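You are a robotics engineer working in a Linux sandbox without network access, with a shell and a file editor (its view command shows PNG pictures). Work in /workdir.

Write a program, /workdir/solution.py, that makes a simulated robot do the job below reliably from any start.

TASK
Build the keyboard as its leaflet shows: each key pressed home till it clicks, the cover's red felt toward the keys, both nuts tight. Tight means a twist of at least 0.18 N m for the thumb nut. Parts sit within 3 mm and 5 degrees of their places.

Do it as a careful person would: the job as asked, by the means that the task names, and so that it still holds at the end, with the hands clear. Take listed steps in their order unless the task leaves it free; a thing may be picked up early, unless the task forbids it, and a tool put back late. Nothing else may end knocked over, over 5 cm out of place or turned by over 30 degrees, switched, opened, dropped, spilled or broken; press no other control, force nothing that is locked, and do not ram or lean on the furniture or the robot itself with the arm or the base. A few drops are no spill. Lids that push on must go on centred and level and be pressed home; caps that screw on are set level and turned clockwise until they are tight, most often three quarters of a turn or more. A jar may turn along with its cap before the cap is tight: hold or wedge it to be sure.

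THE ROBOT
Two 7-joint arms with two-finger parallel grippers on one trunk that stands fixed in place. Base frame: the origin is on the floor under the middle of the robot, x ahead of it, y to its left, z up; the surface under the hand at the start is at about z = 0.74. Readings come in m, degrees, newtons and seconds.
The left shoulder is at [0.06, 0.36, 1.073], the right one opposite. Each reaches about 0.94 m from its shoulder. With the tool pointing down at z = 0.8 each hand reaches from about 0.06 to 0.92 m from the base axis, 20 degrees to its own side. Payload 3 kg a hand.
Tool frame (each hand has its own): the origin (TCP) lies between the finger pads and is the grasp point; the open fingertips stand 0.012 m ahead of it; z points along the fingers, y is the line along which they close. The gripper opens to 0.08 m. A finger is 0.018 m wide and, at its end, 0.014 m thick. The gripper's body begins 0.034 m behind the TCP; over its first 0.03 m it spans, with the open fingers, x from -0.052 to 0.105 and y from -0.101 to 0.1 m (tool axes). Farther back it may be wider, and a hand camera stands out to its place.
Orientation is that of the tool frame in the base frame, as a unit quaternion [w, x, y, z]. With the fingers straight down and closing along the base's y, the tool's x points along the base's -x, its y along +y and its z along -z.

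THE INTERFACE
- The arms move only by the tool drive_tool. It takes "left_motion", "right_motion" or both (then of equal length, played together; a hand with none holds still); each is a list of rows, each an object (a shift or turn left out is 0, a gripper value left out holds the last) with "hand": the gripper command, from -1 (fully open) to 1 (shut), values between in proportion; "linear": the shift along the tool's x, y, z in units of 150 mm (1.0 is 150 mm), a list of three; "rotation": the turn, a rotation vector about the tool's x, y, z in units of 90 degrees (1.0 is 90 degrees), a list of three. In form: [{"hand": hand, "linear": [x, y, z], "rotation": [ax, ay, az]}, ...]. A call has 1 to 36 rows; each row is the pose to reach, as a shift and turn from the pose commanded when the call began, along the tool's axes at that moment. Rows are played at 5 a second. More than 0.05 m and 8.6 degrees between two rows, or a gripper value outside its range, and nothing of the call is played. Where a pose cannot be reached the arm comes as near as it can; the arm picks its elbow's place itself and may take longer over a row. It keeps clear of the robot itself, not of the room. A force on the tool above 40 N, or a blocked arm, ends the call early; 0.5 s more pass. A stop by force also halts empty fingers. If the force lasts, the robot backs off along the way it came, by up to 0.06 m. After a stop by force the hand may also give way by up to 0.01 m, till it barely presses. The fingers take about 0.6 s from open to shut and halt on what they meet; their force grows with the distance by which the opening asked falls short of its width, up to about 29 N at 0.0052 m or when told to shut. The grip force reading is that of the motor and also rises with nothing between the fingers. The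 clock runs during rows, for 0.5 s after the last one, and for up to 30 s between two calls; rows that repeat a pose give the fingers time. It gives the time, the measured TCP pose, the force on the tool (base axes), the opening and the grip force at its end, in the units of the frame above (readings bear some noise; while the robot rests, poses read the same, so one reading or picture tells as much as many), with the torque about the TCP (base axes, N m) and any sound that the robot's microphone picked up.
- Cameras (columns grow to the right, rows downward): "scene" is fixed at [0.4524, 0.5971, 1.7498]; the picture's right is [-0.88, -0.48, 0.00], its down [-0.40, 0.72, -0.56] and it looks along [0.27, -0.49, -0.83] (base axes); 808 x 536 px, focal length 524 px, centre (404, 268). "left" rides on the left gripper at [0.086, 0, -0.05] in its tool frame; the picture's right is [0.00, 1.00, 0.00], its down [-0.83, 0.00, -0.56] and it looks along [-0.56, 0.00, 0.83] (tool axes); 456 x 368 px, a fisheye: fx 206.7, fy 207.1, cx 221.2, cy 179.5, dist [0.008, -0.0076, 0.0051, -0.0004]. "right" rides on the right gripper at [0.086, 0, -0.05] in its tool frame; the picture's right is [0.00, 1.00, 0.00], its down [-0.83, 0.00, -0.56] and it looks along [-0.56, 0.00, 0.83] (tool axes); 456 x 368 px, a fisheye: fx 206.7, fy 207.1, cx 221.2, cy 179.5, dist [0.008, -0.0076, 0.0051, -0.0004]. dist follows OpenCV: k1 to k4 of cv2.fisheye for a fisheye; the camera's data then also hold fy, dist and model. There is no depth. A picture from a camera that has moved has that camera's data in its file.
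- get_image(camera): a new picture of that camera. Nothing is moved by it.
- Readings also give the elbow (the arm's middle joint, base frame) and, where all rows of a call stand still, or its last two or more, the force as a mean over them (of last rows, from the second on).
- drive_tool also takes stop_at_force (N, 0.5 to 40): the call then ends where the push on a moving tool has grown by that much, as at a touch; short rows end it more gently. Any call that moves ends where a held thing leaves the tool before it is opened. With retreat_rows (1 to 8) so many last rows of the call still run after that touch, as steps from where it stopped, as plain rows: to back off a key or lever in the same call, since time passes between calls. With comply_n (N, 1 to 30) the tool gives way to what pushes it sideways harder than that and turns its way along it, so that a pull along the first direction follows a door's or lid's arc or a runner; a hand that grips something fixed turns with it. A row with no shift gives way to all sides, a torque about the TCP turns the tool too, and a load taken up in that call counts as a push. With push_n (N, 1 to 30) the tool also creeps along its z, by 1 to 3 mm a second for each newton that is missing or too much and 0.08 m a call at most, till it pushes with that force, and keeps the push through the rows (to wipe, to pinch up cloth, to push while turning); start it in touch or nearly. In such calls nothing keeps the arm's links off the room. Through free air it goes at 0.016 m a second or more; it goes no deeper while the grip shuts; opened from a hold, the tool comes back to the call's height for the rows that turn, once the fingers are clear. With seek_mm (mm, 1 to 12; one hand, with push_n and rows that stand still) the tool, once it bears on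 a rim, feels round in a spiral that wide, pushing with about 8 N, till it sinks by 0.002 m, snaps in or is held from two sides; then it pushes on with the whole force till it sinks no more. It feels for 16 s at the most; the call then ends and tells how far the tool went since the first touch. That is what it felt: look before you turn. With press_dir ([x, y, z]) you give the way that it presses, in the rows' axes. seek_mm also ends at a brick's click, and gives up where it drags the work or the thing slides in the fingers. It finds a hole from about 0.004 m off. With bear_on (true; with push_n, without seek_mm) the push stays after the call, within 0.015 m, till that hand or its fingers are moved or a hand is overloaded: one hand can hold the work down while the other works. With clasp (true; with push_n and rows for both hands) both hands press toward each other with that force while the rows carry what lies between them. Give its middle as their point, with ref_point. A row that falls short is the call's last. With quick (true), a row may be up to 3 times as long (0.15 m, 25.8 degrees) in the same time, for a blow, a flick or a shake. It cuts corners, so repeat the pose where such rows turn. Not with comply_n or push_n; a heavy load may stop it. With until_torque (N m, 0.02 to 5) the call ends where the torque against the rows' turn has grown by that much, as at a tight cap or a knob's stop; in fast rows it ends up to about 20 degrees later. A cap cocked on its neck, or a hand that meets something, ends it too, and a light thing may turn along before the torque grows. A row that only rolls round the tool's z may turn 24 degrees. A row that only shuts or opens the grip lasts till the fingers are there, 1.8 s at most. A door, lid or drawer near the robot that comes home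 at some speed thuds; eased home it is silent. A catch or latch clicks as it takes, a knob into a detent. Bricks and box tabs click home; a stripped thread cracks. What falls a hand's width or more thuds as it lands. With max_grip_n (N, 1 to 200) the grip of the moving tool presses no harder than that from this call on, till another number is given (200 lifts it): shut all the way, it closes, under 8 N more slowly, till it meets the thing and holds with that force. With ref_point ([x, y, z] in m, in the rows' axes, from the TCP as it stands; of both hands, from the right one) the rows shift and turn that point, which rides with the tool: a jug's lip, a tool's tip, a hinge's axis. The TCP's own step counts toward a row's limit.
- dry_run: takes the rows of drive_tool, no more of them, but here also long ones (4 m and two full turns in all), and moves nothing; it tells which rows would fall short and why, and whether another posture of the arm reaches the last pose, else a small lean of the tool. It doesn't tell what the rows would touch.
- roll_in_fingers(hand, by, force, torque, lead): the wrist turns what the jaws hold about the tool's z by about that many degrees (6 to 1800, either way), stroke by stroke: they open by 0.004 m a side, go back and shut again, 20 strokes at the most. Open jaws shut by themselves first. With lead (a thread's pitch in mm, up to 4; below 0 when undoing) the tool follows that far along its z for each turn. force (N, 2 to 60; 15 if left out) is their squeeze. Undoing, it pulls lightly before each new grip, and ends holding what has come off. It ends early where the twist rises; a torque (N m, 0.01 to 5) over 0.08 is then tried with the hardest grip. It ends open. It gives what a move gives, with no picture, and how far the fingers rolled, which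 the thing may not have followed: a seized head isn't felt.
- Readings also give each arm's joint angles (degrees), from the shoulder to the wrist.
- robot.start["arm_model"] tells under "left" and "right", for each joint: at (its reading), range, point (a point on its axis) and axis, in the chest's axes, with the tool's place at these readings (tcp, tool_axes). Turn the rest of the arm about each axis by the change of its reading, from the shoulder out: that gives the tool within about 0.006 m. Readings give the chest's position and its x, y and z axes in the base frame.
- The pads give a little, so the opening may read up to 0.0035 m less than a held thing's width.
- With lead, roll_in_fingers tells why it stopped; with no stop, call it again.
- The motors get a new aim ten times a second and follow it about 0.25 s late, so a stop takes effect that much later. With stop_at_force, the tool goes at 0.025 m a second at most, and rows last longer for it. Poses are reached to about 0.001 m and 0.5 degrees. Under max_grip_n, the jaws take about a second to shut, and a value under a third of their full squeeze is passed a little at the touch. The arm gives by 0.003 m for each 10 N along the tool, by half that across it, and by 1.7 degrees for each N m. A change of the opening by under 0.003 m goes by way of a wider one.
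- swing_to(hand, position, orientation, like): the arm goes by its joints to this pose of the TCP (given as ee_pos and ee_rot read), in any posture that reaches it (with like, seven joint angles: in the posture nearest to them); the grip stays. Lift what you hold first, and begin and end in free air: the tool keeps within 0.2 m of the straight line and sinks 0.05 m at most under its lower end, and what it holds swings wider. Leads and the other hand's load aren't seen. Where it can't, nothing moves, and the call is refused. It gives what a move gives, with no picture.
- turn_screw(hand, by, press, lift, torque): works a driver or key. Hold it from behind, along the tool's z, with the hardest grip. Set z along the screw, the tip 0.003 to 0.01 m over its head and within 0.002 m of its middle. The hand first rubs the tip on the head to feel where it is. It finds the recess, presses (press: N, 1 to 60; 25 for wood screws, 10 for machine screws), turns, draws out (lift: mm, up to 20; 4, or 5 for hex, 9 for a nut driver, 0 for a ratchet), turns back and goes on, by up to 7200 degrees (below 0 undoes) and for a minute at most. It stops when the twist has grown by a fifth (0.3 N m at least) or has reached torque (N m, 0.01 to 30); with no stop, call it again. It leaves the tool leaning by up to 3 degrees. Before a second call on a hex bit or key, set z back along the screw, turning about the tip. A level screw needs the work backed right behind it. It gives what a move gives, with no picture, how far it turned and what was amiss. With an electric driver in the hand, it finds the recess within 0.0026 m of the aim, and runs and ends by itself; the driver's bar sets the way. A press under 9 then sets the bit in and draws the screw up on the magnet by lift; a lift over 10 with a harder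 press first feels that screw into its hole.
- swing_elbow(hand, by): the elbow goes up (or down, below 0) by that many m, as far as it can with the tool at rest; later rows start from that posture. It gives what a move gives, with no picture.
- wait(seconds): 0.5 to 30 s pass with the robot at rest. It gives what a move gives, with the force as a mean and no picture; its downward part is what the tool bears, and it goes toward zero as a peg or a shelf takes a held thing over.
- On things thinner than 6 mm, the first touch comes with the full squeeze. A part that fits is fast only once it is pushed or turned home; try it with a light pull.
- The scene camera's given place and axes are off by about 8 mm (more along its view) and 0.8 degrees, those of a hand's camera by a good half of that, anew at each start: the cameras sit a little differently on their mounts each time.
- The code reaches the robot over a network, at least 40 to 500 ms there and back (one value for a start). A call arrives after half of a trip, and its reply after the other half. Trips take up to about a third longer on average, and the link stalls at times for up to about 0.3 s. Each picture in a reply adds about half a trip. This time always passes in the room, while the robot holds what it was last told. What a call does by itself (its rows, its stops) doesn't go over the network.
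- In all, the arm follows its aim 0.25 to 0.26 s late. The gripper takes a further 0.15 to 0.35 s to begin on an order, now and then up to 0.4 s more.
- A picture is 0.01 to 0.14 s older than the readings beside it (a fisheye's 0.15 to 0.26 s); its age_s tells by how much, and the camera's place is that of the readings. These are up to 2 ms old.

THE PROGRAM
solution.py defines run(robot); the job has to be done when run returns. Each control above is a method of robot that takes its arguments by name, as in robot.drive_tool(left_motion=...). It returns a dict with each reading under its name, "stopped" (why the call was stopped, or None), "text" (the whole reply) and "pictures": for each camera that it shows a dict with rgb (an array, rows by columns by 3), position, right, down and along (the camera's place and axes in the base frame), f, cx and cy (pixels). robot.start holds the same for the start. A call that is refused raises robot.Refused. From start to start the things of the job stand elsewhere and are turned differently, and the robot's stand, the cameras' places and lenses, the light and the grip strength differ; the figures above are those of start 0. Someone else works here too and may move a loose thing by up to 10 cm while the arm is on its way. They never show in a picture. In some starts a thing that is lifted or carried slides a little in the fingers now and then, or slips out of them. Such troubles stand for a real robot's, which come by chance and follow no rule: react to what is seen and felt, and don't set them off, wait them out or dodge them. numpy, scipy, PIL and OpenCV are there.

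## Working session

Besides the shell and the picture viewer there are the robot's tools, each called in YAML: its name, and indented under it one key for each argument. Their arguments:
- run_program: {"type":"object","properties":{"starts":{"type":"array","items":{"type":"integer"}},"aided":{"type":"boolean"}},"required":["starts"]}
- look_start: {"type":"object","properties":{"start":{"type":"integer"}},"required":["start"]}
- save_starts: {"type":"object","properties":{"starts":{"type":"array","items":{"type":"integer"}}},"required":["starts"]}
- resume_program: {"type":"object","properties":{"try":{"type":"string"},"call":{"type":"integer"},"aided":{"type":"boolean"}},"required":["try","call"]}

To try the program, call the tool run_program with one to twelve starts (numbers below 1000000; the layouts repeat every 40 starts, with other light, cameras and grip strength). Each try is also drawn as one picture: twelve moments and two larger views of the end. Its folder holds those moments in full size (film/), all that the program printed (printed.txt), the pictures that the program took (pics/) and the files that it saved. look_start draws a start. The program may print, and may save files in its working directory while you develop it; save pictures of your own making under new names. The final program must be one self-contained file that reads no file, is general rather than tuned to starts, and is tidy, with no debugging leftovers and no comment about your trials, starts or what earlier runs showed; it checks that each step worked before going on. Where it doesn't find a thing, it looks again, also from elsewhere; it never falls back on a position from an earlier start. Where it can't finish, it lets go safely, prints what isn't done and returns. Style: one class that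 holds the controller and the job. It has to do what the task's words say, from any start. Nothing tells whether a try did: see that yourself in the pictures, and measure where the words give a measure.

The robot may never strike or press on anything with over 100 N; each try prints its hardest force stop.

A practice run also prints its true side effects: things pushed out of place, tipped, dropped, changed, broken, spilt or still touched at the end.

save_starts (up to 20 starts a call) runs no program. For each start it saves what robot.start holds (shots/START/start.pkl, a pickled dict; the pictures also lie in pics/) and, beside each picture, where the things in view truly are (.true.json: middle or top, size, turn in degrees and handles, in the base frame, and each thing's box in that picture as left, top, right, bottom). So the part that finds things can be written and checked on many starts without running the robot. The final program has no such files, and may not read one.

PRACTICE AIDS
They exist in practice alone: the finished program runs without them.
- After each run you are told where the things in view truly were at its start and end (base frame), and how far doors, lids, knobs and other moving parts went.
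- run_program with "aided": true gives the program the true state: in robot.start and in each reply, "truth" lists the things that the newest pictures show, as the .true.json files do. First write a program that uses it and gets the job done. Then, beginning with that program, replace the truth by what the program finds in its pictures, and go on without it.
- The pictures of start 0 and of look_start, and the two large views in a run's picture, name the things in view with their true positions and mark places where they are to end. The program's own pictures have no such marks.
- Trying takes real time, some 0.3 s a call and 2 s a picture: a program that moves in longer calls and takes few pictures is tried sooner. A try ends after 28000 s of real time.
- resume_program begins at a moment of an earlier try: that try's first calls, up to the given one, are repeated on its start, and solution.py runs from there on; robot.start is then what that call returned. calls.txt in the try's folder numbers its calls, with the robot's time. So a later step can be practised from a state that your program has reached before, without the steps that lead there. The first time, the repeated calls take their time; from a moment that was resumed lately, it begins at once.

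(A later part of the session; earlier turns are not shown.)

```bash
cd /workdir; cat src/g_reach.py
```

```text
# ---------------------------------------------------------------- where a hand can go

SIDE = {"left": 1, "right": -1}
SHOULDERS = {hand: np.array([0.06, 0.36 * side, 1.073]) for hand, side in SIDE.items()}
POINTING_DOWN = turn(Y, 180)
OPEN = 80 * MM
EYE = np.array([86, 0, -50]) * MM
CHART_CORNER, CHART_CELLS = np.array([0.15, -0.85]), (1050, 1700)
BODY_POINTS = np.vstack([solid(*HAND_BODY, spacing=12 * MM).points, *HAND_BODY,
                         box([1], range(-96, 97, 12), [-35])])
FINGER_POINTS = np.vstack([solid(*fingers(0)[2:], spacing=5 * MM).points, *fingers(0)[2:],
                           box((-4, 4), (5, 9), [12.4])])


def wrist_of(hand, tools):
    """Where the wrist joint lies for tool poses (n x 4 x 4), with the elbow upright."""
    along = tools[:, :3, 2]
    flange = tools[:, :3, 3] - 0.2072 * along - SHOULDERS[hand]
    return flange - 0.088 * unit(flange - along * np.sum(flange * along, axis=1, keepdims=True))


def arm_strain(hand, tools):
    """How awkward tool poses are for an arm: 0 at ease, infinite out of reach."""
    wrist, along = wrist_of(hand, tools), tools[:, :3, 2]
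    span = np.linalg.norm(wrist, axis=1)
    forearm = np.arcsin(wrist[:, 2] / span) - np.arccos(np.clip((span ** 2 + 0.0476) / (0.7856 * span), -1, 1))
    bend = wrap(np.degrees(forearm - np.arctan2(along[:, 2], np.sum(along * unit(wrist * [1, 1, 0]), axis=1))) - 12)
    roll = abs(wrist_roll(hand, tools))
    strain = (ramp(span, 0.68, 0.715) + 2 * ramp(bend, 20, -25) + ramp(roll, 100, 150)
              + ramp(-SIDE[hand] * tools[:, 1, 3], 0, 0.25))
    possible = (span < 0.716) & (span > 0.25) & (bend > -26) & (roll < 152)
    return np.where(possible & (wrist[:, 2] + SHOULDERS[hand][2] > CASE_Z + 0.08), strain, np.inf)


def upright_yaw(tools):
    """The heading of tools once their lean is taken out; 0 with the camera toward the robot."""
    x, z = tools[..., :3, 0], tools[..., :3, 2]
    level = x[..., :2] + z[..., :2] * x[..., 2:] / (1 - z[..., 2:])
    return np.degrees(np.arctan2(-level[..., 1], -level[..., 0]))


def wrist_roll(hand, tools):
    """The last joint's angle from the middle of its range, as a turn about the vertical."""
    offset = tools[..., :3, 3] - 0.2 * tools[..., :3, 2] - SHOULDERS[hand]
    return wrap(upright_yaw(tools) - np.degrees(np.arctan2(offset[..., 1], offset[..., 0])) + 45 * SIDE[hand])


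def between(hand, start, end, shares):
    """Tool poses on the way from one to another, turning the way that the wrist allows."""
    leans = [turn_of(turn_onto(-Z, pose[:3, 2])) for pose in (start, end)]
    first, sweep = upright_yaw(start), wrap(upright_yaw(end) - upright_yaw(start))
    sweep += 360 * round((wrist_roll(hand, end) - wrist_roll(hand, start) - sweep) / 360)
    return np.array([shift(start[:3, 3] + s * (end[:3, 3] - start[:3, 3])) @ turn(leans[0] + s * (leans[1] - leans[0]))
                     @ turn(Z, first + s * sweep) @ POINTING_DOWN for s in shares])


def draw_heights(members):
    """A chart (1 mm cells) of the heights of the table and of (solid, pose) members on it."""
    heights = np.full(CHART_CELLS, TABLE_Z, np.float32)
    for shape, pose in members:
        if not np.array_equal(getattr(shape, "drawn_at", None), pose):
            placed = assembled([(shape, pose)])
            low, high = (np.clip((end(placed.corners[:, :2], axis=0) - CHART_CORNER) / MM + more, 0, CHART_CELLS).astype(int)
                         for end, more in ((np.min, 0), (np.max, 2)))
            cells = np.dstack(np.mgrid[low[0]:high[0], low[1]:high[1]]) * MM + CHART_CORNER
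            shape.drawn_at, shape.area = pose.copy(), np.s_[low[0]:high[0], low[1]:high[1]]
            shape.drawn = np.array([top_of(placed, row) for row in cells]).reshape(cells.shape[:2])
        heights[shape.area] = np.maximum(heights[shape.area], shape.drawn)
    return heights


def height_at(heights, points):
    cells = np.clip(((points[..., :2] - CHART_CORNER) / MM + 0.5).astype(int), 0, np.array(CHART_CELLS) - 1)
    return heights[cells[..., 0], cells[..., 1]]


def make_chart(heights, case):
    """What the hand must keep off: heights, also widened for its fingers and for its body."""
    near, wide = (cv2.dilate(heights, cv2.getStructuringElement(cv2.MORPH_ELLIPSE, (n, n))) for n in (3, 13))
    return Record(heights=heights, near=near, wide=wide, case=case)


def stand_distance(case, points):
    """How far points are from the ledge and the leaflets that lean back over it."""
    x = (points - case[:3, 3]) @ case[:3, 0] - LEDGE_X
    z = points[..., 2] - case[2, 3]
    return np.maximum(np.maximum(-x, LEDGE_Z[0] - z), (z - LEDGE_Z[1]) * 0.54 - x * 0.84)


def place_points(tools, points):
    return points @ tools[:, :3, :3].transpose(0, 2, 1) + tools[:, None, :3, 3]


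def hand_points(tools, opening):
    """Points on the fingers and on the body of the hand, for each tool pose."""
    finger = place_points(tools, FINGER_POINTS * [1, 0, 1])
    aside = (FINGER_POINTS[:, 1] + np.reshape(opening, (-1, 1)) / 2)[..., None] * tools[:, None, :3, 1]
    return np.hstack([finger + aside, finger - aside]), place_points(tools, BODY_POINTS)


def room(chart, tools, opening, load=None):
    """How far the hand, and the points of its load, stay above or off everything at tool poses."""
    finger, body = hand_points(tools, opening)
    groups = [(finger, chart.near, 0), (body, chart.wide, 2 * MM)]
    if load is not None:
        groups.append((place_points(tools, load), chart.near, 0))
    return np.min([np.minimum(points[..., 2] - height_at(heights, points), stand_distance(chart.case, points))
                   .min(axis=1, initial=1) - margin for points, heights, margin in groups], axis=0)


def room_from(shape, pose, tools, opening):
    """How far the hand stays off one solid."""
    points = np.hstack(hand_points(inverse(pose) @ tools, opening))
    return distance_to(shape, points.reshape(-1, 3)).reshape(points.shape[:2]).min(axis=1, initial=1)


def way_points(hand, start, end, cell=12 * MM):
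    distance, degrees = gap(start, end)
    count = 2 + int(max(distance / cell, degrees / 6, abs(wrist_roll(hand, end) - wrist_roll(hand, start)) / 6))
    return between(hand, start, end, np.linspace(0, 1, count))


def find_route(chart, hand, start, end, opening, load=None):
    """Corners of a free way between two tool poses, or None."""
    ends = np.array([start, end])
    needed = np.clip(room(chart, ends, opening, load).min() - 2 * MM, -5 * MM, 8 * MM)

    def raised(pose, height, back):
        local = carry(inverse(chart.case), pose[:3, 3])
        return shift(max(height - pose[2, 3], 0) * Z - np.clip(local[0], 0, back) * chart.case[:3, 0]) @ pose

    for height, back in ((0, 0), (0.84, 0), (0.84, 0.05), (0.88, 0.05), (0.82, 0.12), (0.92, 0.12), (1.0, 0.2)):
        corners = [start, raised(start, height, back), raised(end, height, back), end]
        legs = [way_points(hand, a, b) for a, b in zip(corners, corners[1:])]
        middle = legs[1][2:-2] if height == 0 else legs[1]
        if (room(chart, np.concatenate(legs), opening, load).min() >= needed
                and room(chart, middle, opening, load).min(initial=1) >= 10 * MM):
            return [b for a, b in zip(corners, corners[1:]) if a is not b and not np.allclose(a, b)] or [end]
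    return None


@functools.cache
def camera_stances(distance):
    """Tool poses that have the origin in the upper part of the picture, and how awkward each is."""
    found = []
    for yaw, pitch, ahead, aside in itertools.product(range(0, 360, 15), (0, 12, -12, 24, -24), (26, 10), (0, 22, -22)):
        look = (turn(Y, -ahead) @ turn(X, aside))[:3, 2]
        found.append((turn(Z, yaw) @ POINTING_DOWN @ turn(Y, pitch) @ shift(-EYE - distance * look),
                      abs(pitch) / 40 + abs(aside) / 40))
    return [np.array(column) for column in zip(*found)]


def view_options(chart, hand, start, point, toward, distance, yaw=None):
    """Yields costs and tool poses for looking at a point from about the direction toward."""
    tools, costs = camera_stances(distance)
    tools = shift(point) @ tools
    eyes = place_points(tools, EYE[None])[:, 0]
    costs = (costs + arm_strain(hand, tools) + np.degrees(np.arccos(np.clip(unit(eyes - point) @ unit(toward), -1, 1))) / 12
             + abs(wrist_roll(hand, tools) - wrist_roll(hand, start)) / 120
             + (0 if yaw is None else abs(wrap(upright_yaw(tools) - yaw)) / 20))
    for i in np.argsort(costs)[:300]:
        sight = point + np.outer(np.linspace(0.15, 1, 20), eyes[i] - point)
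        if (costs[i] < np.inf and room(chart, tools[[i]], OPEN)[0] > 18 * MM and stand_distance(chart.case, sight).min() > 8 * MM
                and (sight[:, 2] > height_at(chart.wide, sight)).all()):
            yield costs[i], tools[i]
```

```bash
cd /workdir; cat src/h_plan.py
```

```text
# ---------------------------------------------------------------- grips and what to do with them

PITCHES = [0] + [sign * pitch for pitch in (8, 16, 24, 31, 38, 43, 48, 58) for sign in (1, -1)]
DEPTHS = {"white": (4.2, 5.5, 10), "black": (5.5, 10), "cover": (8,), "nut": (6.5, 9.5)}
LEAST_ROOM, RELEASE = 1.2 * MM, 7 * MM
LONGEST_PUSH, PUSH_GAP = 55 * MM, 4 * MM
TWISTS = (25, -25, 45, -45, 60, -60)

# How a part may be set down on its way, and how far from that it may lean and still fall into it.
RESTS = {"white": [(np.eye(4), 0), (turn(Y, -90), 0)],
         "black": [(np.eye(4), 0), (np.eye(4), 14), (turn(X, 90), 0)],
         "cover": [(np.eye(4), 0)],
         "nut": [(np.eye(4), 0), (np.eye(4), 16), (turn(Y, 90), 0), (turn(Y, 90), 8)]}


@functools.cache
def grips_of(name):
    """All grips of a kind of part: the tool's pose in the part's axes, and how good each is."""
    kind, found = KINDS[name], []
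    pad = box(np.linspace(-9, 9, 13), [0], np.linspace(-7, 12.4, 14))
    for axis, sides, place, size in kind.holds:
        width = size @ axis
        for side, flip, pitch, depth in itertools.product(sides, (1, -1), PITCHES, DEPTHS[kind.family]):
            pose = np.eye(4)
            pose[:3, :3] = np.array([np.cross(flip * axis, -side), flip * axis, -side]).T
            pose = pose @ turn(Y, pitch)
            offsets = carry(pose, pad)
            level = offsets @ side - (offsets @ side).min()
            touching = level <= depth * MM
            pose[:3, 3] = (place - offsets[touching].mean(axis=0)
                           + side * (abs(size @ side) / 2 - depth * MM + level[touching].mean()))
            lever = np.linalg.norm((place - kind.middle) * (1 - axis) * (1 - abs(side)))
            cost = (lever / (0.2 * kind.size.max()) + abs(pitch) / 40 + 12 / touching.sum() + (depth < 5)
                    + 2 * (width > 0.07))
            final = side[2] > 0.9 and abs(pitch) < 35 and width < 0.07 and (lever < 26 * MM or name == "cover")
            found.append((pose, width, cost, place, final))
    pose, width, cost, place, final = map(np.array, zip(*found))
    keep = np.concatenate([room_from(kind.shape, np.eye(4), pose[i:i + 100], width[i:i + 100] + 2 * MM) > 0
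                           for i in range(0, len(pose), 100)])
    return Record(pose=pose[keep], width=width[keep], cost=cost[keep], place=place[keep], final=final[keep])


def alike_poses(name, pose):
    """The poses in which a part would look and fit the same."""
    if name == "nut":
        level = pose @ turn(Z, heading(pose[2, :2]))
        return [level @ turn(Z, spin) for spin in range(0, 180, 15)]
    return [pose, pose @ turn(Z, 180)] if name == "no-notch key" else [pose]


def way_out(chart, hand, tool, opening, shape, pose):
    """The shift that takes the hand well clear of a part and of all else, or None."""
    shares = np.array([0.05, 0.1, 0.2, 0.35, 0.5, 0.75, 1])
    for wanted, slant in itertools.product((14 * MM, 5 * MM), (0, 0.2, 0.45, 0.8)):
        offset = unit(Z - slant * chart.case[:3, 0]) * 55 * MM
        tools = np.array([shift(offset * share) @ tool for share in shares])
        if ((room(chart, tools, opening) > np.maximum(LEAST_ROOM, wanted * shares ** 2)).all()
                and arm_strain(hand, tools).max() < np.inf and room_from(shape, pose, tools, opening).min() > 0):
            return offset
    return None


def pick_options(scene, name, pose, twists=(0,)):
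    """The ways to grip a part where it lies, cheapest first.

    With a twist, the fingers come down askew and turn the part into line as they shut.
    """
    kind, grips, options = KINDS[name], grips_of(name), []
    for alike, twist in itertools.product(alike_poses(name, pose), twists):
        tools = alike @ grips.pose
        index = np.flatnonzero((abs(tools[:, 2, 1]) < 0.62) & (tools[:, 2, 2] < -0.45))
        tools, pivots = tools[index], carry(alike, grips.place[index])
        slope = np.arcsin(tools[:, 2, 1])
        excess = np.clip(slope, -0.17, 0.17) - slope
        change = np.tile(np.eye(4), (len(index), 1, 1))
        change[:, :3, :3] = turn(Z, twist)[:3, :3] @ Rotation.from_rotvec(
            unit(np.cross(tools[:, :3, 1], Z)) * excess[:, None]).as_matrix()
        change[:, :3, 3] = pivots - np.einsum("nij,nj->ni", change[:, :3, :3], pivots)
        tools = change @ tools
        strains = {hand: arm_strain(hand, tools) for hand in SIDE}
        waiting = np.minimum(*strains.values()) < np.inf
        for spare, penalty in ((80 * MM, 3),) if twist else ((16 * MM, 0), (10 * MM, 0.3), (5.5 * MM, 1)):
            chosen = np.flatnonzero(waiting)
            openings = np.minimum(grips.width[index[chosen]] + spare, OPEN)
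            free = room(scene.chart, tools[chosen], openings) > LEAST_ROOM
            if twist:
                free[free] = room_from(kind.shape, alike, tools[chosen[free]], OPEN) > 2 * MM
            waiting[chosen[free]] = False
            for i, opening in zip(chosen[free], openings[free]):
                if twist and not sweeps_freely(scene.chart, kind, alike, pivots[i], twist):
                    continue
                cost = grips.cost[index[i]] + penalty + abs(twist) / 30 + 4 * abs(excess[i]) + 1 + tools[i, 2, 2]
                options += [Record(hand=hand, index=index[i], tool=tools[i], opening=opening, part=alike,
                                   twist=twist, cost=cost + strain[i]) for hand, strain in strains.items()
                            if strain[i] < np.inf]
    return sorted(options, key=lambda option: option.cost)


def sweeps_freely(chart, kind, pose, pivot, twist):
    swings = np.array([shift(pivot) @ turn(Z, twist * share) @ shift(-pivot) @ pose for share in (0.25, 0.5, 0.75, 1)])
    points = place_points(swings, kind.shape.points)
    return (points[..., 2] - height_at(chart.heights, points)).min() > -4 * MM


def release_height(chart, tools, widths):
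    """How far above its seat a part must be let go for the fingers to stay off its neighbours."""
    return np.maximum(LEAST_ROOM - np.minimum(*(room(chart, tools, widths + s) for s in (0, RELEASE + MM))), 0)


def seat_options(scene, name, seat, grips, widths):
    """For each hand, the cost of seating a part with each grip, and the turn of a round part."""
    spins = range(0, 360, 15) if name == "nut" else [0]
    highest = {"nut": 0, "cover": 12}.get(name, 7.5) * MM
    costs = {hand: [] for hand in SIDE}
    for spin in spins:
        tools = seat @ turn(Z, spin) @ grips
        lift = release_height(scene.chart, tools, widths)
        for hand in SIDE:
            strain = np.maximum(arm_strain(hand, tools), arm_strain(hand, shift(35 * MM * Z) @ tools))
            if name == "nut":
                strain = strain + np.minimum(sum(arm_strain(hand, seat @ turn(Z, spin + s) @ grips) for s in (30, -30)), 5)
            costs[hand].append(np.where(lift <= highest, strain + lift / (8 * MM), np.inf))
    return {hand: (np.min(cost, axis=0), np.array(spins)[np.argmin(cost, axis=0)]) for hand, cost in costs.items()}


def free_spots(scene, near, radius):
    """Level, empty places to set a part down, the handiest first."""
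    chart = scene.chart
    spots = carry(chart.case, plan_grid(np.array([-0.14, 0.02, 0]), 0.18, 0.45, 20 * MM).reshape(-1, 3))
    around = np.vstack([drum(0, 0, radius / MM * share, [0], sides=40) for share in np.linspace(0.1, 1, 8)])
    heights = height_at(chart.wide, spots[:, None] + around)
    spots[:, 2] = height_at(chart.heights, spots)
    level = (heights.max(axis=1) < spots[:, 2] + MM) & (heights.min(axis=1) > spots[:, 2] - MM) & (spots[:, 2] < BOARD_Z + MM)
    spots = spots[level]
    costs = (np.linalg.norm(spots - near, axis=1) / 0.3
             + np.min([abs(np.linalg.norm((spots - s)[:, :2], axis=1) - 0.57) for s in SHOULDERS.values()], axis=0) / 0.08)
    chosen = []
    for spot in spots[np.argsort(costs)]:
        if len(chosen) < 6 and all(np.linalg.norm(spot - other) > 0.08 for other in chosen):
            chosen.append(spot)
    return chosen


def set_down_options(scene, name, hand, rest, slack, grips, widths, near):
    """Poses in which a part can come to rest on a face, and for each grip the tool's pose and cost."""
    kind = KINDS[name]
    corners = carry(rest, kind.shape.corners)
    lying, radius = shift(-corners[:, 2].min() * Z) @ rest, np.linalg.norm(corners[:, :2], axis=1).max()
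    holds = []
    for grip in grips:
        tool = rest @ grip
        eased = turn(tool[:3, 1], -slack * np.sign(tool[2, 0])) @ rest
        holds.append(shift(-carry(eased, kind.shape.corners)[:, 2].min() * Z) @ eased @ grip)
    places = np.array([shift(spot) @ turn(Z, yaw) for spot in free_spots(scene, near, max(radius + 4 * MM, 0.04))
                       for yaw in range(0, 360, 30)]).reshape(-1, 4, 4)
    tools = (places[:, None] @ np.array(holds)).reshape(-1, 4, 4)
    costs = arm_strain(hand, tools) + 1 + tools[:, 2, 2] + np.linalg.norm(tools[:, :3, 3] - near, axis=1) / 0.3
    chosen = np.flatnonzero(costs < np.inf)
    openings = np.minimum(np.tile(widths, len(places))[chosen] + 10 * MM, OPEN)
    costs[chosen[room(scene.chart, tools[chosen], openings) < LEAST_ROOM]] = np.inf
    return places @ lying, tools.reshape(-1, len(grips), 4, 4), costs.reshape(-1, len(grips))


def moves_toward(scene, name, pose, seat, rests, twists=(0,), direct=True):
    """Yields moves that bring a part nearer to its seat, the best first.

    A move is a pick with a goal: the seat itself, or a place from where the part can go on,
    resting in one of the ways that come earlier in rests.
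    """
    grips, options = grips_of(name), pick_options(scene, name, pose, twists)
    final = [option for option in options if direct and grips.final[option.index]]
    if final:
        index = sorted({option.index for option in final})
        seating = seat_options(scene, name, seat, grips.pose[index], grips.width[index])
        costs = [option.cost + seating[option.hand][0][index.index(option.index)] for option in final]
        for i in np.argsort(costs)[:8]:
            if costs[i] < np.inf:
                option = final[i]
                spin = seating[option.hand][1][index.index(option.index)]
                yield Record(**{**vars(option), "cost": costs[i]}, goal=None, carries=1,
                             release=seat @ turn(Z, spin) @ grips.pose[option.index])
    for count, (rest, slack) in enumerate(rests):
        held, candidates, found = rest @ grips.pose, [], []
        fitting = (held[:, 2, 2] < -0.45) & (abs(held[:, 2, 1]) < 0.2) & (abs(held[:, 2, 0]) * 45 >= slack)
        for hand in SIDE:
            usable = {option.index: option for option in options[::-1] if option.hand == hand and fitting[option.index]}
            usable = sorted(usable.values(), key=lambda option: option.cost + 2 * held[option.index, 2, 2])[:30]
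            if usable:
                index = [option.index for option in usable]
                goals, tools, costs = set_down_options(scene, name, hand, rest, slack, grips.pose[index],
                                                       grips.width[index], pose[:3, 3])
                costs = costs + [option.cost for option in usable]
                candidates += [Record(**{**vars(usable[row.argmin()]), "cost": row.min()}, goal=goal, release=tool[row.argmin()])
                               for goal, tool, row in zip(goals, tools, costs) if row.min() < np.inf]
        earlier = [other for other in rests[:count] if not np.allclose(other[0], rest)]
        for move in sorted(candidates, key=lambda candidate: candidate.cost)[:12]:
            onward = next(moves_toward(scene, name, move.goal, seat, earlier), None)
            if onward:
                move.cost, move.carries = move.cost + onward.cost, onward.carries + 1
                found.append(move)
            if len(found) == (3 if scene.thorough else 1):
                break
        yield from sorted(found, key=lambda move: move.cost)


def good_moves(scene, name, pose, seat, direct=True):
    """Yields the moves that the hand can also get to and away from, the best first."""
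    for twists in ((0,), TWISTS):
        for move in moves_toward(scene, name, pose, seat, RESTS[KINDS[name].family], twists, direct):
            move.lift = way_out(scene.chart, move.hand, move.tool, move.opening, KINDS[name].shape, move.part)
            if move.lift is not None:
                yield move


# ---------------------------------------------------------------- pushing a part to where it can be gripped

def pushes_of(chart, kind, pose):
    """Yields pushes against a part's ends and sides, each with the pose that should come of it."""
    points, middle = carry(pose, kind.shape.points), carry(pose, kind.middle)
    long = unit(pose[:3, 0] * [1, 1, 0]) if kind.family != "nut" else chart.case[:3, 0]
    half = np.ptp(points @ long) / 2
    across, ends = np.cross(Z, long), (0,) if kind.family == "nut" else (0, half - 12 * MM, 12 * MM - half)
    choices = [(sign * long, 0, (30, 55, 90, 140, 200)) for sign in (1, -1)]
    choices += [(sign * across, end, (18, 30, 45)) for sign in (1, -1) for end in ends]
    for way, end, lengths in choices:
        aside = np.cross(Z, way)
        faces = points[abs((points - middle - end * long) @ aside) < 14 * MM]
        faces = faces[faces @ way < (faces @ way).min() + 2 * MM]
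        contact = (faces.min(axis=0) + faces.max(axis=0)) / 2 * [1, 1, 0] + faces[:, 2].max() * Z
        topples = contact[2] - points[:, 2].min() > 1.6 * np.ptp(points @ way)
        for length in () if topples else np.array(lengths) * MM:
            if end:
                pivot = middle - 0.42 * half ** 2 / end * long
                degrees = np.degrees(np.arctan(length / ((pivot - contact) @ aside)))
                steps = [shift(pivot) @ turn(Z, degrees * s) @ shift(-pivot) @ pose for s in np.linspace(0, 1, 8)]
            else:
                steps = [shift(way * length * s) @ pose for s in np.linspace(0, 1, 8)]
            swept = place_points(np.array(steps), kind.shape.points)
            clearance = (swept[..., 2] - height_at(chart.heights, swept)).min(axis=1)
            if clearance.min() < min(clearance[0], 0) - 3 * MM:
                break
            yield Record(way=way, contact=contact, length=length, outcome=steps[-1])


@functools.cache
def pusher_poses():
    """Tool poses and openings that put a fingertip before a top edge at the origin, to push along x."""
    found = []
    for yaw, skew, pitch, side in itertools.product(range(0, 360, 90), (0, 13, -13), PITCHES[:-2], (0, 1, -1)):
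        tool, opening = turn(Z, yaw + skew) @ POINTING_DOWN @ turn(Y, pitch), abs(side) * OPEN
        tips = carry(tool, np.vstack([(FINGER_POINTS + opening / 2 * Y) * [1, s, 1] for s in (1, -1) if s * side >= 0]))
        for dip, offset in itertools.product((9, 5), (0, 6, -6)):
            low = tips[tips[:, 2] < tips[:, 2].min() + (dip + 1) * MM]
            tip = [low[:, 0].max(), low[low[:, 0] > low[:, 0].max() - 4 * MM, 1].mean(), low[:, 2].min()]
            found.append((shift(np.array([-PUSH_GAP / MM, offset, -dip]) * MM - tip) @ tool, opening,
                          abs(pitch) / 40 + abs(skew) / 10 + abs(side) + (dip < 6) + abs(offset) / 8))
    return [np.array(column) for column in zip(*found)]


def place_pusher(chart, kind, pose, push):
    """Gives a push the best hand, opening and starting pose; says whether there is any."""
    tools, openings, costs = pusher_poses()
    tools = shift(push.contact) @ turn(Z, heading(push.way)) @ tools
    push.stroke = push.way * (min(push.length, LONGEST_PUSH) + PUSH_GAP)
    strains = {hand: np.maximum(arm_strain(hand, tools), arm_strain(hand, shift(push.stroke) @ tools)) for hand in SIDE}
    costs = costs + np.minimum(*strains.values())
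    palm_free = stand_distance(chart.case, place_points(tools, np.vstack(HAND_BODY))).min(axis=1) > 0
    for order in np.array_split(np.argsort(np.where(palm_free, costs, np.inf))[:np.sum(palm_free & (costs < np.inf))], 8):
        for share in (0, 1, 0.75, 0.5, 0.25):
            order = order[room(chart, shift(push.stroke * share) @ tools[order], openings[order]) > LEAST_ROOM]
        for i in order[:12]:
            push.hand, push.tool, push.opening = min(SIDE, key=lambda hand: strains[hand][i]), tools[i], openings[i]
            push.lift = way_out(chart, push.hand, push.tool, push.opening, kind.shape, pose)
            if push.lift is not None:
                return True
    return False


def best_push(scene, name, pose):
    """The first of a few short pushes after which a part should be free to grip, or None."""
    kind, chart, waiting, tried = KINDS[name], scene.chart, [], []

    def offer(start, earlier):
        for push in pushes_of(chart, kind, start):
            push.start, push.series = start, earlier + [push]
            push.rank = (sum(1 + each.length / 0.12 for each in push.series)
                         + 6 * ramp(carry(inverse(chart.case), push.outcome[:3, 3])[0], 0.05, 0.19))
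            waiting.append(push)
        waiting.sort(key=lambda push: -push.rank)

    offer(pose, [])
    while waiting and len(tried) < 45:
        push = waiting.pop()
        known = any(np.less(gap(push.outcome, other), (10 * MM, 6)).all() for other in tried)
        if not known and place_pusher(chart, kind, push.start, push):
            tried.append(push.outcome)
            outcome = settle(kind, push.outcome, chart.heights)
            if len(pick_options(scene, name, outcome, (0, 45, -45))) >= 4:
                return push.series[0]
            if len(push.series) < 3:
                offer(outcome, push.series)
    return None
```

```bash
cd /workdir; sed -n 1,300p src/i_job.py
```

```text
# ---------------------------------------------------------------- the controller and the job

PARKED = {hand: shift([0.38, 0.48 * side, 1.0]) @ POINTING_DOWN for hand, side in SIDE.items()}
ENTRY = {"white": 9.5 * MM, "black": 9.5 * MM, "cover": 21 * MM, "nut": 11 * MM}
THREAD_PITCH, TIGHT = 0.9 * MM, 0.25


class Setback(Exception):
    """Something did not go as planned; the step may be tried again."""


class Builder:
    """Drives the robot and keeps track of the case, the loose parts and the steps that are done."""

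    def __init__(self, robot):
        self.robot, self.state, self.sounds = robot, robot.start, []
        self.mounts = {hand: np.eye(4) for hand in SIDE}
        self.bench = self.case = self.ground = None
        self.loose, self.seated, self.lost_at = [], [], []
        self.held = None

    # ------------------------------------------------------------ readings and plain moves

    def tool(self, hand):
        w, x, y, z = self.state[f"{hand}_ee_rot"]
        pose = shift(self.state[f"{hand}_ee_pos"])
        pose[:3, :3] = Rotation.from_quat([x, y, z, w]).as_matrix()
        return pose

    def width(self, hand):
        return self.state[f"{hand}_width"]

    def rows(self, hand, poses):
        steps = inverse(self.tool(hand)) @ np.array(poses)
        return [{"linear": (step[:3, 3] / 0.15).tolist(), "rotation": (turn_of(step) / 90).tolist()} for step in steps]

    def drive(self, hand, rows, **options):
        """Plays rows; says whether they were stopped early. A load that is gone is a setback."""
        self.state = self.robot.drive_tool(**{f"{hand}_motion": rows}, **options)
        self.sounds.append(str(self.state.get("heard")))
        if self.held and self.held.hand == hand and self.width(hand) < self.held.width - 3.5 * MM:
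            self.lost_at.append(self.tool(hand)[:3, 3])
            name, self.held = self.held.name, None
            raise Setback(f"the {name} left the fingers")
        return bool(self.state["stopped"])

    def open_to(self, hand, opening, **options):
        self.drive(hand, [{"hand": float(np.clip(1 - 2 * opening / OPEN, -1, 1))}], **options)

    def glide(self, hand, target):
        """Moves through free air, starting and ending softly."""
        path = way_points(hand, self.tool(hand), target)
        degrees = sum(gap(a, b)[1] for a, b in zip(path, path[1:]))
        for end in (path[len(path) // 2], target) if degrees > 165 else (target,):
            distance, turned = gap(self.tool(hand), end)
            shares = np.linspace(0, 1, 2 + int(1.5 * max(distance / 0.07, turned / 17, 0.7)))[1:]
            rows = self.rows(hand, between(hand, self.tool(hand), end, shares ** 2 * (3 - 2 * shares)))
            if self.drive(hand, rows + rows[-1:], quick=True):
                raise Setback(f"the {hand} arm was stopped on its way")
        if np.greater(gap(self.tool(hand), target), (12 * MM, 5)).any():
            raise Setback(f"the {hand} arm fell short")

    def align(self, hand, target, tolerance=0.4 * MM):
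        """Takes out what is left between the tool and a near pose."""
        for _ in range(4):
            if np.less(gap(self.tool(hand), target), (tolerance, tolerance / MM)).all():
                return
            self.drive(hand, self.rows(hand, [target] * 2))

    def feel(self, hand, offset, force, pace=2.5 * MM, slow_for=15 * MM):
        """Shifts the tool, the last part slowly, and stops at a touch; says whether it touched."""
        length = np.linalg.norm(offset)
        fast = max(length - slow_for, 0)
        marks = np.concatenate([np.linspace(0, fast, 1 + int(np.ceil(fast / (5 * MM))))[1:],
                                np.linspace(fast, length, 2 + int((length - fast) / pace))[1:], [length]])
        poses = [shift(unit(offset) * mark) @ self.tool(hand) for mark in marks]
        return self.drive(hand, self.rows(hand, poses), stop_at_force=force)

    def rise(self, hand, offset):
        """Takes the tool straight away from where it worked."""
        self.glide(hand, shift(offset) @ self.tool(hand))

    def can_follow(self, hand, corners):
        """Whether the arm can go through the given poses from where it is."""
        poses = [self.tool(hand)]
        for corner in corners:
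            poses += list(between(hand, poses[-1], corner, (0.25, 0.5, 0.75, 1)))
        rows, last = self.rows(hand, poses[1:]), np.zeros(3)
        for row in rows:
            rotation = np.array(row["rotation"])
            last = min(rotation, rotation - 4 * unit(rotation), key=lambda r: np.linalg.norm(r - last))
            row["rotation"] = last.tolist()
        try:
            return f"{hand} hand would fall short" not in self.robot.dry_run(**{f"{hand}_motion": rows})
        except self.robot.Refused:
            return False

    def route(self, hand, start, target, chart):
        load = carry(self.held.pose, KINDS[self.held.name].shape.points) if self.held and self.held.hand == hand else None
        return find_route(chart, hand, start, target, self.width(hand), load)

    def travel(self, hand, target):
        """Brings the tool to a pose by a way that is clear of all that is known."""
        self.clear_other(hand)
        corners = self.route(hand, self.tool(hand), target, self.chart())
        if corners is None:
            raise Setback(f"no free way for the {hand} hand")
        for corner in corners:
            self.glide(hand, corner)

    def park(self, hand):
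        if gap(self.tool(hand), PARKED[hand])[0] > 0.02:
            for corner in self.route(hand, self.tool(hand), PARKED[hand], self.chart()) or [
                    shift([-0.05, 0, 0.08]) @ self.tool(hand), PARKED[hand]]:
                self.glide(hand, corner)

    def clear_other(self, hand):
        self.park("left" if hand == "right" else "right")

    # ------------------------------------------------------------ what is where

    def built(self):
        """The solids of the case and of what is already in it."""
        return [(CASE, self.case)] + [(KINDS[name].shape, self.case @ seat) for name, seat in self.seated]

    def bulk(self):
        return [(CASE_BULK, self.case)] + self.built()[1:]

    def blockers(self, point, without=None):
        near = [part for part in self.loose if part is not without and np.linalg.norm(part.pose[:3, 3] - point) < 0.15]
        return self.bulk() + [(STAND, self.bench)] + [(KINDS[part.name].shape, part.pose) for part in near]

    def chart(self, without=None, steps=None):
        """The heights of all things but one, with the given steps taken as done."""
        members = [(FURNITURE, self.bench), (CASE_BULK, self.case)]
        members += [(KINDS[name].shape, self.case @ seat) for name, seat in (self.seated if steps is None else steps)]
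        members += [(KINDS[part.name].shape, part.pose) for part in self.loose if part is not without]
        return make_chart(draw_heights(members), self.bench)

    def missing(self):
        """How many parts of each family are neither in place nor known to lie anywhere."""
        names = [name for name, _ in self.seated] + [part.name for part in self.loose]
        return {family: sum(name in NAMES[family] for name, _ in STEPS) - sum(name in NAMES[family] for name in names)
                for family in FOOTPRINTS}

    # ------------------------------------------------------------ looking

    def photograph(self, hand):
        picture = self.robot.get_image(camera=hand)["pictures"][hand]
        return make_view(picture, self.mounts[hand], self.tool(hand), self.width(hand))

    def look(self, hands, point, toward, distance, yaw=None):
        """Takes a picture of a point from about a direction, with the hand that does it best."""
        chart, options = self.chart(), []
        for hand in hands:
            idle = gap(self.tool(hand), PARKED[hand])[0] < 0.02
            options += [(cost + idle, hand, tool) for cost, tool in itertools.islice(
                view_options(chart, hand, self.tool(hand), point, toward, distance, yaw), 12)]
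        for _, hand, tool in sorted(options, key=lambda option: option[0]):
            corners = self.route(hand, self.tool(hand), tool, chart)
            self.clear_other(hand)
            if corners and self.can_follow(hand, corners):
                if self.width(hand) < OPEN - 4 * MM:
                    self.open_to(hand, OPEN)
                for corner in corners:
                    self.glide(hand, corner)
                return self.photograph(hand)
        raise Setback("no pose to look from")

    def find_case(self):
        """Finds the case, and with it how each camera really sits on its hand."""
        middle, spots = np.array([0.7, 0, CASE_Z]), []
        for offset in (0, 0.08, -0.08, 0.16):
            for hand in SIDE:
                spots.append(spot_case(self.photograph(hand), middle, 0.16, 0.3))
            best = max(spots, key=lambda spot: spot.score)
            if best.score > 0.3:
                break
            for hand, side in SIDE.items():
                self.glide(hand, shift([0.48 + offset, 0.22 * side, 1.0]) @ POINTING_DOWN)
        self.bench = self.case = best.pose
        sightings = []
        for hand, side in SIDE.items():
            for yaw, distance in ((0, 0.19), (-80 * side, 0.17), (-35 * side, 0.21), (30 * side, 0.2)):
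                if sum(sighting[0] == hand for sighting in sightings) < 3:
                    view = self.look([hand], carry(self.case, 20 * MM * Y), turn(Z, yaw)[:3, :3] @ [-0.45, 0, 1], distance, yaw)
                    borne, pose = sight_case(view, self.case)
                    if borne > 0.42:
                        sightings.append((hand, view.given, inverse(view.pose) @ pose))
        if {sighting[0] for sighting in sightings} != set(SIDE):
            raise Setback("the case was not found")
        self.case, self.mounts = solve_mounts(sightings, self.case)
        self.bench = self.case
        self.ground = draw_heights([(BOARD, self.bench)])

    def add_finds(self, views, grid):
        for view in views:
            if not hasattr(view, "evidence"):
                weigh_evidence(view, self.bench, self.bulk())
        self.loose += search(views, grid, self.ground, self.bulk() + [(STAND, self.bench)], self.loose, self.missing())

    def survey(self, offset=(0, 0)):
        """Looks over the whole table for the parts that are missing."""
        views = []
        for hand, side in SIDE.items():
            for x, y in ((50, 85), (50, 250), (50, 410), (-185, 410), (-185, 250), (-185, 85)):
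                point = carry(self.bench, np.array([x + offset[0], 20 + side * y + offset[1], -14]) * MM)
                views.append(self.look([hand], point, [-0.45, 0, 1], 0.23, yaw=0))
        self.add_finds(views, carry(self.bench, plan_grid(np.array([-0.07, 0.02, 0]), 0.33, 0.58, 2 * MM)))

    def look_for_missing(self, rounds):
        """Looks where things went missing, and then everywhere."""
        while self.lost_at:
            point = self.lost_at.pop() * [1, 1, 0] + BOARD_Z * Z
            for toward in ([-0.3, 0, 1], [-0.3, 0.5, 1], [-0.3, -0.5, 1]):
                if any(self.missing().values()):
                    self.add_finds([self.look(SIDE, point, toward, 0.23)], plan_grid(point, 0.22, 0.22, 2 * MM))
        for offset in ((0, 0), (50, 70), (-50, -70))[:rounds]:
            if any(self.missing().values()):
                self.survey(offset)

    def forget(self, part):
        self.loose = [other for other in self.loose if other is not part]

    def check_neighbours(self, views, part):
        """Makes sure that the other parts in view are still where they were."""
        gone = [other for other in self.loose if other is not part and has_gone(views, other)]
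        for other in gone:
            self.forget(other)
            self.lost_at.append(other.pose[:3, 3])
        if gone:
            raise Setback(f"a {gone[0].name} has been moved")

    def inspect(self, part):
        """Looks at a part closely from two sides, to be sure what it is and how it lies."""
        kind, point = KINDS[part.name], part.pose[:3, 3]
        long = part.pose[:3, np.argmax(kind.size * (1 - abs(part.pose[2, :3])))] * [1, 1, 0]
        across = np.cross(unit(long), Z) if kind.family != "nut" else np.array([-0.6, 1.1, 0])
        views = [self.look(SIDE, point, Z + 0.55 * across * [1 if kind.family == "nut" else way, way, 0],
                           0.11 + 0.45 * kind.size.max()) for way in (1, -1)]
        for view in views:
            weigh_evidence(view, self.bench, self.bulk())
        found = identify(views, kind.family, point, heading(long), self.ground, self.blockers(point, part), part)
        if not credible(found):
            self.forget(part)
            self.lost_at.append(point)
            raise Setback(f"the {part.name} is no longer where it was")
        vars(part).update(vars(found), inspected=True, views=views)
        self.check_neighbours(views, part)

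    def confirm(self, hand, part):
        """Checks from above a part that it still lies as it did; gives the small change of its pose."""
        view = self.photograph(hand)
        weigh_evidence(view, self.bench, self.bulk())
        blockers = self.blockers(part.pose[:3, 3], part)
        alone = fit_resting([view], part.name, part.pose, self.ground, blockers)
        if has_gone([view], part) or np.greater(gap(alone, part.pose), (3 * MM, 6 if part.name != "nut" else 180)).any():
            part.inspected = False
            raise Setback(f"the {part.name} has been moved")
        self.check_neighbours([view], part)
        before, part.pose = part.pose, fit_resting(part.views + [view], part.name, part.pose, self.ground, blockers)
        return shift(part.pose[:3, 3] - before[:3, 3]) if part.name == "nut" else part.pose @ inverse(before)

    def sight_load(self):
        """Measures how the held part sits in the fingers; gives the picture."""
        held = self.held
        view = self.photograph(held.hand)
        borne, pose = fit_held(view, held.name, held.pose, [])
        held.pose = pose
        return view

    def sight_seat(self, view):
        """Measures the case again, in the same picture as the part over it."""
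        shape = assembled([(solid_, inverse(self.case) @ pose) for solid_, pose in self.built()])
        blockers = [(KINDS[self.held.name].shape, view.tool @ self.held.pose)]
        pose = fit([view], shape, self.case, (3, 3, 1, 0.3, 0.3, 1), (6, 4, 3, 2, 1.5), blockers)
        if support([view], shape, pose, blockers)[0] < 0.3:
            raise Setback("the case is not where it was")
        self.case = pose

    # ------------------------------------------------------------ handling a part

    def choose_move(self, part, seat, direct=True):
        """The best move for a part that the arm can really make, or None."""
        scene, chart = Record(chart=self.chart(part), thorough=True), self.chart()
        for move in itertools.islice(good_moves(scene, part.name, part.pose, seat, direct), 14):
            hand, hover, above = move.hand, shift(move.lift) @ move.tool, shift(40 * MM * Z) @ move.release
            corners = find_route(chart, hand, self.tool(hand), hover, move.opening)
            self.clear_other(hand)
            if corners and self.can_follow(hand, corners + [move.tool, hover, above, move.release]):
                return move
        return None

    def pick(self, part, move):
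        hand, grips = move.hand, grips_of(part.name)
        self.travel(hand, shift(move.lift) @ move.tool)
        tool = self.confirm(hand, part) @ move.tool
        self.open_to(hand, move.opening)
```

```bash
cd /workdir; sed -n 301,600p src/i_job.py
```

```text
        self.align(hand, shift(move.lift) @ tool, 0.8 * MM)
        touched = self.feel(hand, -move.lift, 4)
        part.inspected = False
        if touched and gap(self.tool(hand), tool)[0] > 2 * MM:
            self.glide(hand, shift(move.lift) @ tool)
            raise Setback(f"the hand touched something on its way to the {part.name}")
        if not touched:
            self.align(hand, tool, 0.8 * MM)
        self.open_to(hand, 0, max_grip_n=200)
        if not -3 * MM < self.width(hand) - grips.width[move.index] < 1.5 * MM:
            self.open_to(hand, move.opening)
            self.rise(hand, move.lift)
            raise Setback(f"the fingers did not get the {part.name} squarely")
        self.forget(part)
        self.held = Record(hand=hand, name=part.name, width=self.width(hand), pose=inverse(grips.pose[move.index]))
        self.rise(hand, move.lift)
        self.sight_load()

    def let_go(self, spare, pose):
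        """Opens the fingers on the held part, which from then on counts as lying at a pose."""
        held, self.held = self.held, None
        self.open_to(held.hand, held.width + spare)
        part = Record(name=held.name, pose=pose, inside=0.8, inspected=False, rivals={}, score=0)
        self.loose.append(part)
        return part

    def set_down(self, goal, posed):
        """Lets the held part down till it stands as posed, from where it is to come to rest at goal."""
        held = self.held
        self.travel(held.hand, shift(30 * MM * Z) @ posed @ inverse(held.pose))
        self.sight_load()
        self.glide(held.hand, shift(12 * MM * Z) @ posed @ inverse(held.pose))
        self.feel(held.hand, -16 * MM * Z, 2, pace=1.2 * MM, slow_for=10 * MM)
        part = self.let_go(10 * MM, goal)
        lift = way_out(self.chart(part), held.hand, self.tool(held.hand), self.width(held.hand), KINDS[part.name].shape, goal)
        self.rise(held.hand, 55 * MM * Z if lift is None else lift)

    def put_aside(self):
        """Sets the held part down on the nearest free spot, whichever way it can."""
        held, scene = self.held, Record(chart=self.chart())
        grip, near = inverse(held.pose), self.tool(held.hand)[:3, 3]
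        rests = RESTS[KINDS[held.name].family] + [(rest, 0) for rest in (turn(X, 90), turn(X, -90), turn(X, 180))]
        for rest, slack in rests:
            goals, tools, costs = set_down_options(scene, held.name, held.hand, rest, slack, [grip], held.width, near)
            if (rest @ grip)[2, 2] < -0.45 and costs.min(initial=np.inf) < np.inf:
                return self.set_down(goals[costs.argmin()], tools[costs.argmin(), 0] @ held.pose)
        raise Setback(f"no place to set the {held.name} down")

    def nudge(self, part):
        """Pushes a part a little way toward where it can be gripped."""
        push = best_push(Record(chart=self.chart(part)), part.name, part.pose)
        if push is None:
            raise Setback(f"no way to get at the {part.name}")
        self.travel(push.hand, shift(push.lift) @ push.tool)
        tool = self.confirm(push.hand, part) @ push.tool
        self.open_to(push.hand, push.opening)
        self.align(push.hand, shift(push.lift) @ tool, 0.8 * MM)
        part.inspected = False
        if not self.feel(push.hand, -push.lift, 4):
            self.align(push.hand, tool, 0.8 * MM)
            self.feel(push.hand, push.stroke, 6, pace=4 * MM)
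            self.feel(push.hand, -3 * MM * push.way, 6)
            part.pose = push.outcome if push.length <= LONGEST_PUSH else shift(LONGEST_PUSH * push.way) @ part.pose
        self.rise(push.hand, push.lift)

    def carry_on(self, part, seat, direct=True):
        """Makes one move with a part; says whether it is now held ready for its seat."""
        move = self.choose_move(part, seat, direct)
        if move is None:
            self.nudge(part)
            return False
        self.pick(part, move)
        if move.goal is not None:
            self.set_down(move.goal, move.release @ inverse(grips_of(part.name).pose[move.index]))
        return move.goal is None

    # ------------------------------------------------------------ putting a part in its place

    def seat_pose(self, seat):
        """The tool's pose with the held part in its seat."""
        held, grip = self.held, inverse(self.held.pose)
        if held.name == "nut":
            spin = seat_options(Record(chart=self.chart()), "nut", self.case @ seat, grip[None], np.array([held.width]))[held.hand][1][0]
            seat = seat @ turn(Z, spin)
        return self.case @ seat @ grip

    def lower_in(self, seat):
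        """Lowers the held part over its pins or studs, as far as the fingers can go with it."""
        held, hand = self.held, self.held.hand
        entry = ENTRY[KINDS[held.name].family]
        hover = shift(max(entry + 8 * MM, 24 * MM) * Z)
        self.travel(hand, hover @ self.seat_pose(seat))
        for attempt in range(4):
            self.sight_seat(self.sight_load())
            part = self.tool(hand) @ held.pose
            spin = turn(Z, heading((inverse(self.case) @ part)[:3, 0]) if held.name == "nut" else 0)
            target = self.case @ seat @ spin @ inverse(held.pose)
            far = np.greater(gap(self.tool(hand), hover @ target), (4 * MM, 3)).any()
            if far:
                self.glide(hand, hover @ target)
            if far and not attempt:
                continue
            lift = release_height(self.chart(), target[None], held.width)[0]
            if lift > entry - 1.5 * MM:
                raise Setback(f"the {held.name} sits too deep in the fingers")
            self.align(hand, hover @ target, 0.6 * MM)
            if not self.feel(hand, target[:3, 3] + (entry + 2.5 * MM) * Z - self.tool(hand)[:3, 3], 4, slow_for=8 * MM):
                self.align(hand, shift((entry + 2.5 * MM) * Z) @ target, 0.35 * MM)
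                self.feel(hand, (target[2, 3] + lift - self.tool(hand)[2, 3]) * Z, 4, pace=1.2 * MM)
            if attempt >= 2 and entry - 2 * MM < self.tool(hand)[2, 3] - target[2, 3] < entry + 1.5 * MM:
                self.drive(hand, [{}] * 2, push_n=6, seek_mm=4, press_dir=(-self.tool(hand)[2, :3]).tolist())
            if self.tool(hand)[2, 3] - target[2, 3] < max(lift + 0.8 * MM, entry - 3 * MM):
                return
            self.glide(hand, hover @ target)
        raise Setback(f"the {held.name} does not go into its place")

    def press(self, name, seat):
        """Presses a key or the cover down with the shut fingers; gives how far above its seat it stays."""
        chart, options = self.chart(), []
        top = KINDS[name].shape.corners[:, 2].max()
        places = {"white": ((0, -4), (-30, -4)), "black": ((-2, 0),), "cover": ((0, 0),)}[KINDS[name].family]
        for (rank, place), yaw, pitch, hand in itertools.product(enumerate(places), (0, 180, 90, -90), PITCHES[:7], SIDE):
            tip = np.array([9 * np.sign(-pitch), 0, 12.4]) * MM
            tool = (self.case @ seat @ shift([place[0] * MM, place[1] * MM, top]) @ turn(Z, yaw)
                    @ POINTING_DOWN @ turn(Y, pitch) @ shift(-tip))
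            distance, degrees = gap(tool, self.tool(hand))
            options.append((arm_strain(hand, tool[None])[0] + abs(pitch) / 16 + 2 * rank + 3 * (yaw % 180 > 0)
                            + distance / 0.15 + degrees / 90, hand, tool))
        for cost, hand, tool in sorted(options, key=lambda option: option[0]):
            if cost < np.inf and room(chart, (shift(2 * MM * Z) @ tool)[None], 0)[0] > 0.5 * MM:
                self.open_to(hand, 0)
                self.travel(hand, shift(14 * MM * Z) @ tool)
                touched = self.feel(hand, -19 * MM * Z, 7, pace=1.2 * MM, slow_for=9 * MM)
                height = self.tool(hand)[2, 3] - tool[2, 3]
                self.rise(hand, 30 * MM * Z)
                return height if touched else np.inf
        raise Setback(f"no way to press the {name}")

    def turning_range(self, hand, axis):
        """How far the tool can go round a stud from where it is: clockwise and back, in degrees."""
        chart, tool, limits = self.chart(), self.tool(hand), []
        for way in (-1, 1):
            spins = way * np.arange(0, 331, 10)
            tools = np.array([shift(axis) @ turn(Z, spin) @ shift(-axis) @ tool for spin in spins])
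            good = (arm_strain(hand, tools) < np.inf) & (room(chart, tools, 34 * MM) > 0) & (abs(wrist_roll(hand, tools)) < 125)
            limits.append(spins[max(np.argmin(np.append(good[1:], False)), 0)])
        return limits

    def swing(self, hand, axis, degrees, pace, lead=0.0, **options):
        """Turns the tool about an upright axis; says whether it was stopped."""
        spins = np.linspace(0, degrees, 2 + int(abs(degrees) / pace))[1:]
        poses = [shift(axis + lead * spin / 360 * Z) @ turn(Z, spin) @ shift(-axis) @ self.tool(hand) for spin in spins]
        return self.drive(hand, self.rows(hand, poses), **options)

    def screw_down(self, seat):
        """Turns the held nut clockwise, stroke by stroke, till it is tight."""
        held, hand, turned, snug = self.held, self.held.hand, 0, False
        axis, start = (self.case @ seat)[:3, 3], self.tool(hand)
        low, high = self.turning_range(hand, axis)
        low, high = max(low, min(high - 170, 0)), min(high, max(low + 170, 0))
        low, spin = max(low, high - 170), 0
        self.open_to(hand, 0, max_grip_n=12)
        while turned < 9 * 360:
            before = self.tool(hand)
            if snug:
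                stopped = self.swing(hand, axis, max(low - spin, -70), 2, until_torque=TIGHT)
            else:
                stopped = self.swing(hand, axis, low - spin, 16, THREAD_PITCH, quick=True, until_torque=0.1)
            stroke = wrap(upright_yaw(before) - upright_yaw(self.tool(hand)))
            turned, spin, self.held = turned + stroke, spin - stroke, None
            self.open_to(hand, held.width + 8 * MM)
            if stopped and snug:
                return turned
            snug = snug or stopped
            self.swing(hand, axis, high - spin, 22, quick=True)
            spin = high
            self.align(hand, shift(axis - THREAD_PITCH * turned / 360 * Z) @ turn(Z, spin) @ shift(-axis) @ start, 0.6 * MM)
            self.open_to(hand, 0, max_grip_n=200 if snug else 12)
        raise Setback("the nut does not get tight")

    def install(self, name, seat):
        """Puts the held part in its place and makes sure that it is home."""
        hand = self.held.hand
        self.lower_in(seat)
        if name == "nut":
            self.screw_down(seat)
            self.rise(hand, 45 * MM * Z)
            return
        part = self.let_go(RELEASE, self.case @ seat)
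        self.rise(hand, 18 * MM * Z)
        if abs(self.press(name, seat)) > 1.2 * MM:
            raise Setback(f"the {name} is not home")
        self.forget(part)

    # ------------------------------------------------------------ the job

    def next_part(self, name):
        """The loose part that is most likely of the named kind, looked at closely."""
        def doubt(part):
            margin = part.score - part.rivals[name].score if name in part.rivals else 0.3 * (part.name != name)
            return (margin * (1 if part.inspected else 0.2) + 0.001 * (part.name != name),
                    np.linalg.norm(part.pose[:3, 3] - self.case[:3, 3]))

        while True:
            parts = [part for part in self.loose if KINDS[part.name].family == KINDS[name].family]
            if not parts:
                raise Setback(f"no {name} was found")
            part = min(parts, key=doubt)
            if part.inspected:
                part.name, part.pose = name, part.rivals[name].pose if part.name != name else part.pose
                return part
            self.inspect(part)

    def hemmed_in(self):
        """The parts behind the case that could not be fetched once the keys before them are in."""
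        found = []
        for part in self.loose:
            if carry(inverse(self.case), part.pose[:3, 3])[0] > 0.08:
                index = max(i for i, (name, _) in enumerate(STEPS) if name == part.name)
                scene = Record(chart=self.chart(part, STEPS[:index]), thorough=False)
                if next(good_moves(scene, part.name, part.pose, self.case @ STEPS[index][1]), None) is None:
                    found.append((part, self.case @ STEPS[index][1]))
        return found

    def recover(self, setback):
        """Gets back to a state from which the job can go on."""
        print(f"Setback: {setback}")
        try:
            if self.held:
                self.put_aside()
            self.look_for_missing(rounds=1)
        except Setback as another:
            print(f"Setback: {another}")

    def make_room(self):
        """Brings the parts that are hard to get at into the open while the case is still empty."""
        for attempt in range(14):
            parts = self.hemmed_in()
            if not parts:
                return
            part, seat = parts[attempt // 3 % len(parts)]
            try:
                self.inspect(part)
                self.carry_on(part, seat, direct=False)
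            except Setback as setback:
                self.recover(setback)

    def do_step(self, name, seat):
        for _ in range(16):
            try:
                if self.carry_on(self.next_part(name), self.case @ seat):
                    self.install(name, seat)
                    self.seated.append((name, seat))
                    return
            except Setback as setback:
                self.recover(setback)
        raise Setback(f"gave up on the {name}")

    def build(self):
        try:
            self.find_case()
            self.survey()
            self.look_for_missing(rounds=2)
            self.make_room()
            for name, seat in STEPS:
                self.do_step(name, seat)
        except Setback as setback:
            print(f"Stopped: {setback}. Not done: {', '.join(name for name, _ in STEPS[len(self.seated):])}.")
        for hand in SIDE:
            self.park(hand)


def run(robot):
    Builder(robot).build()
```

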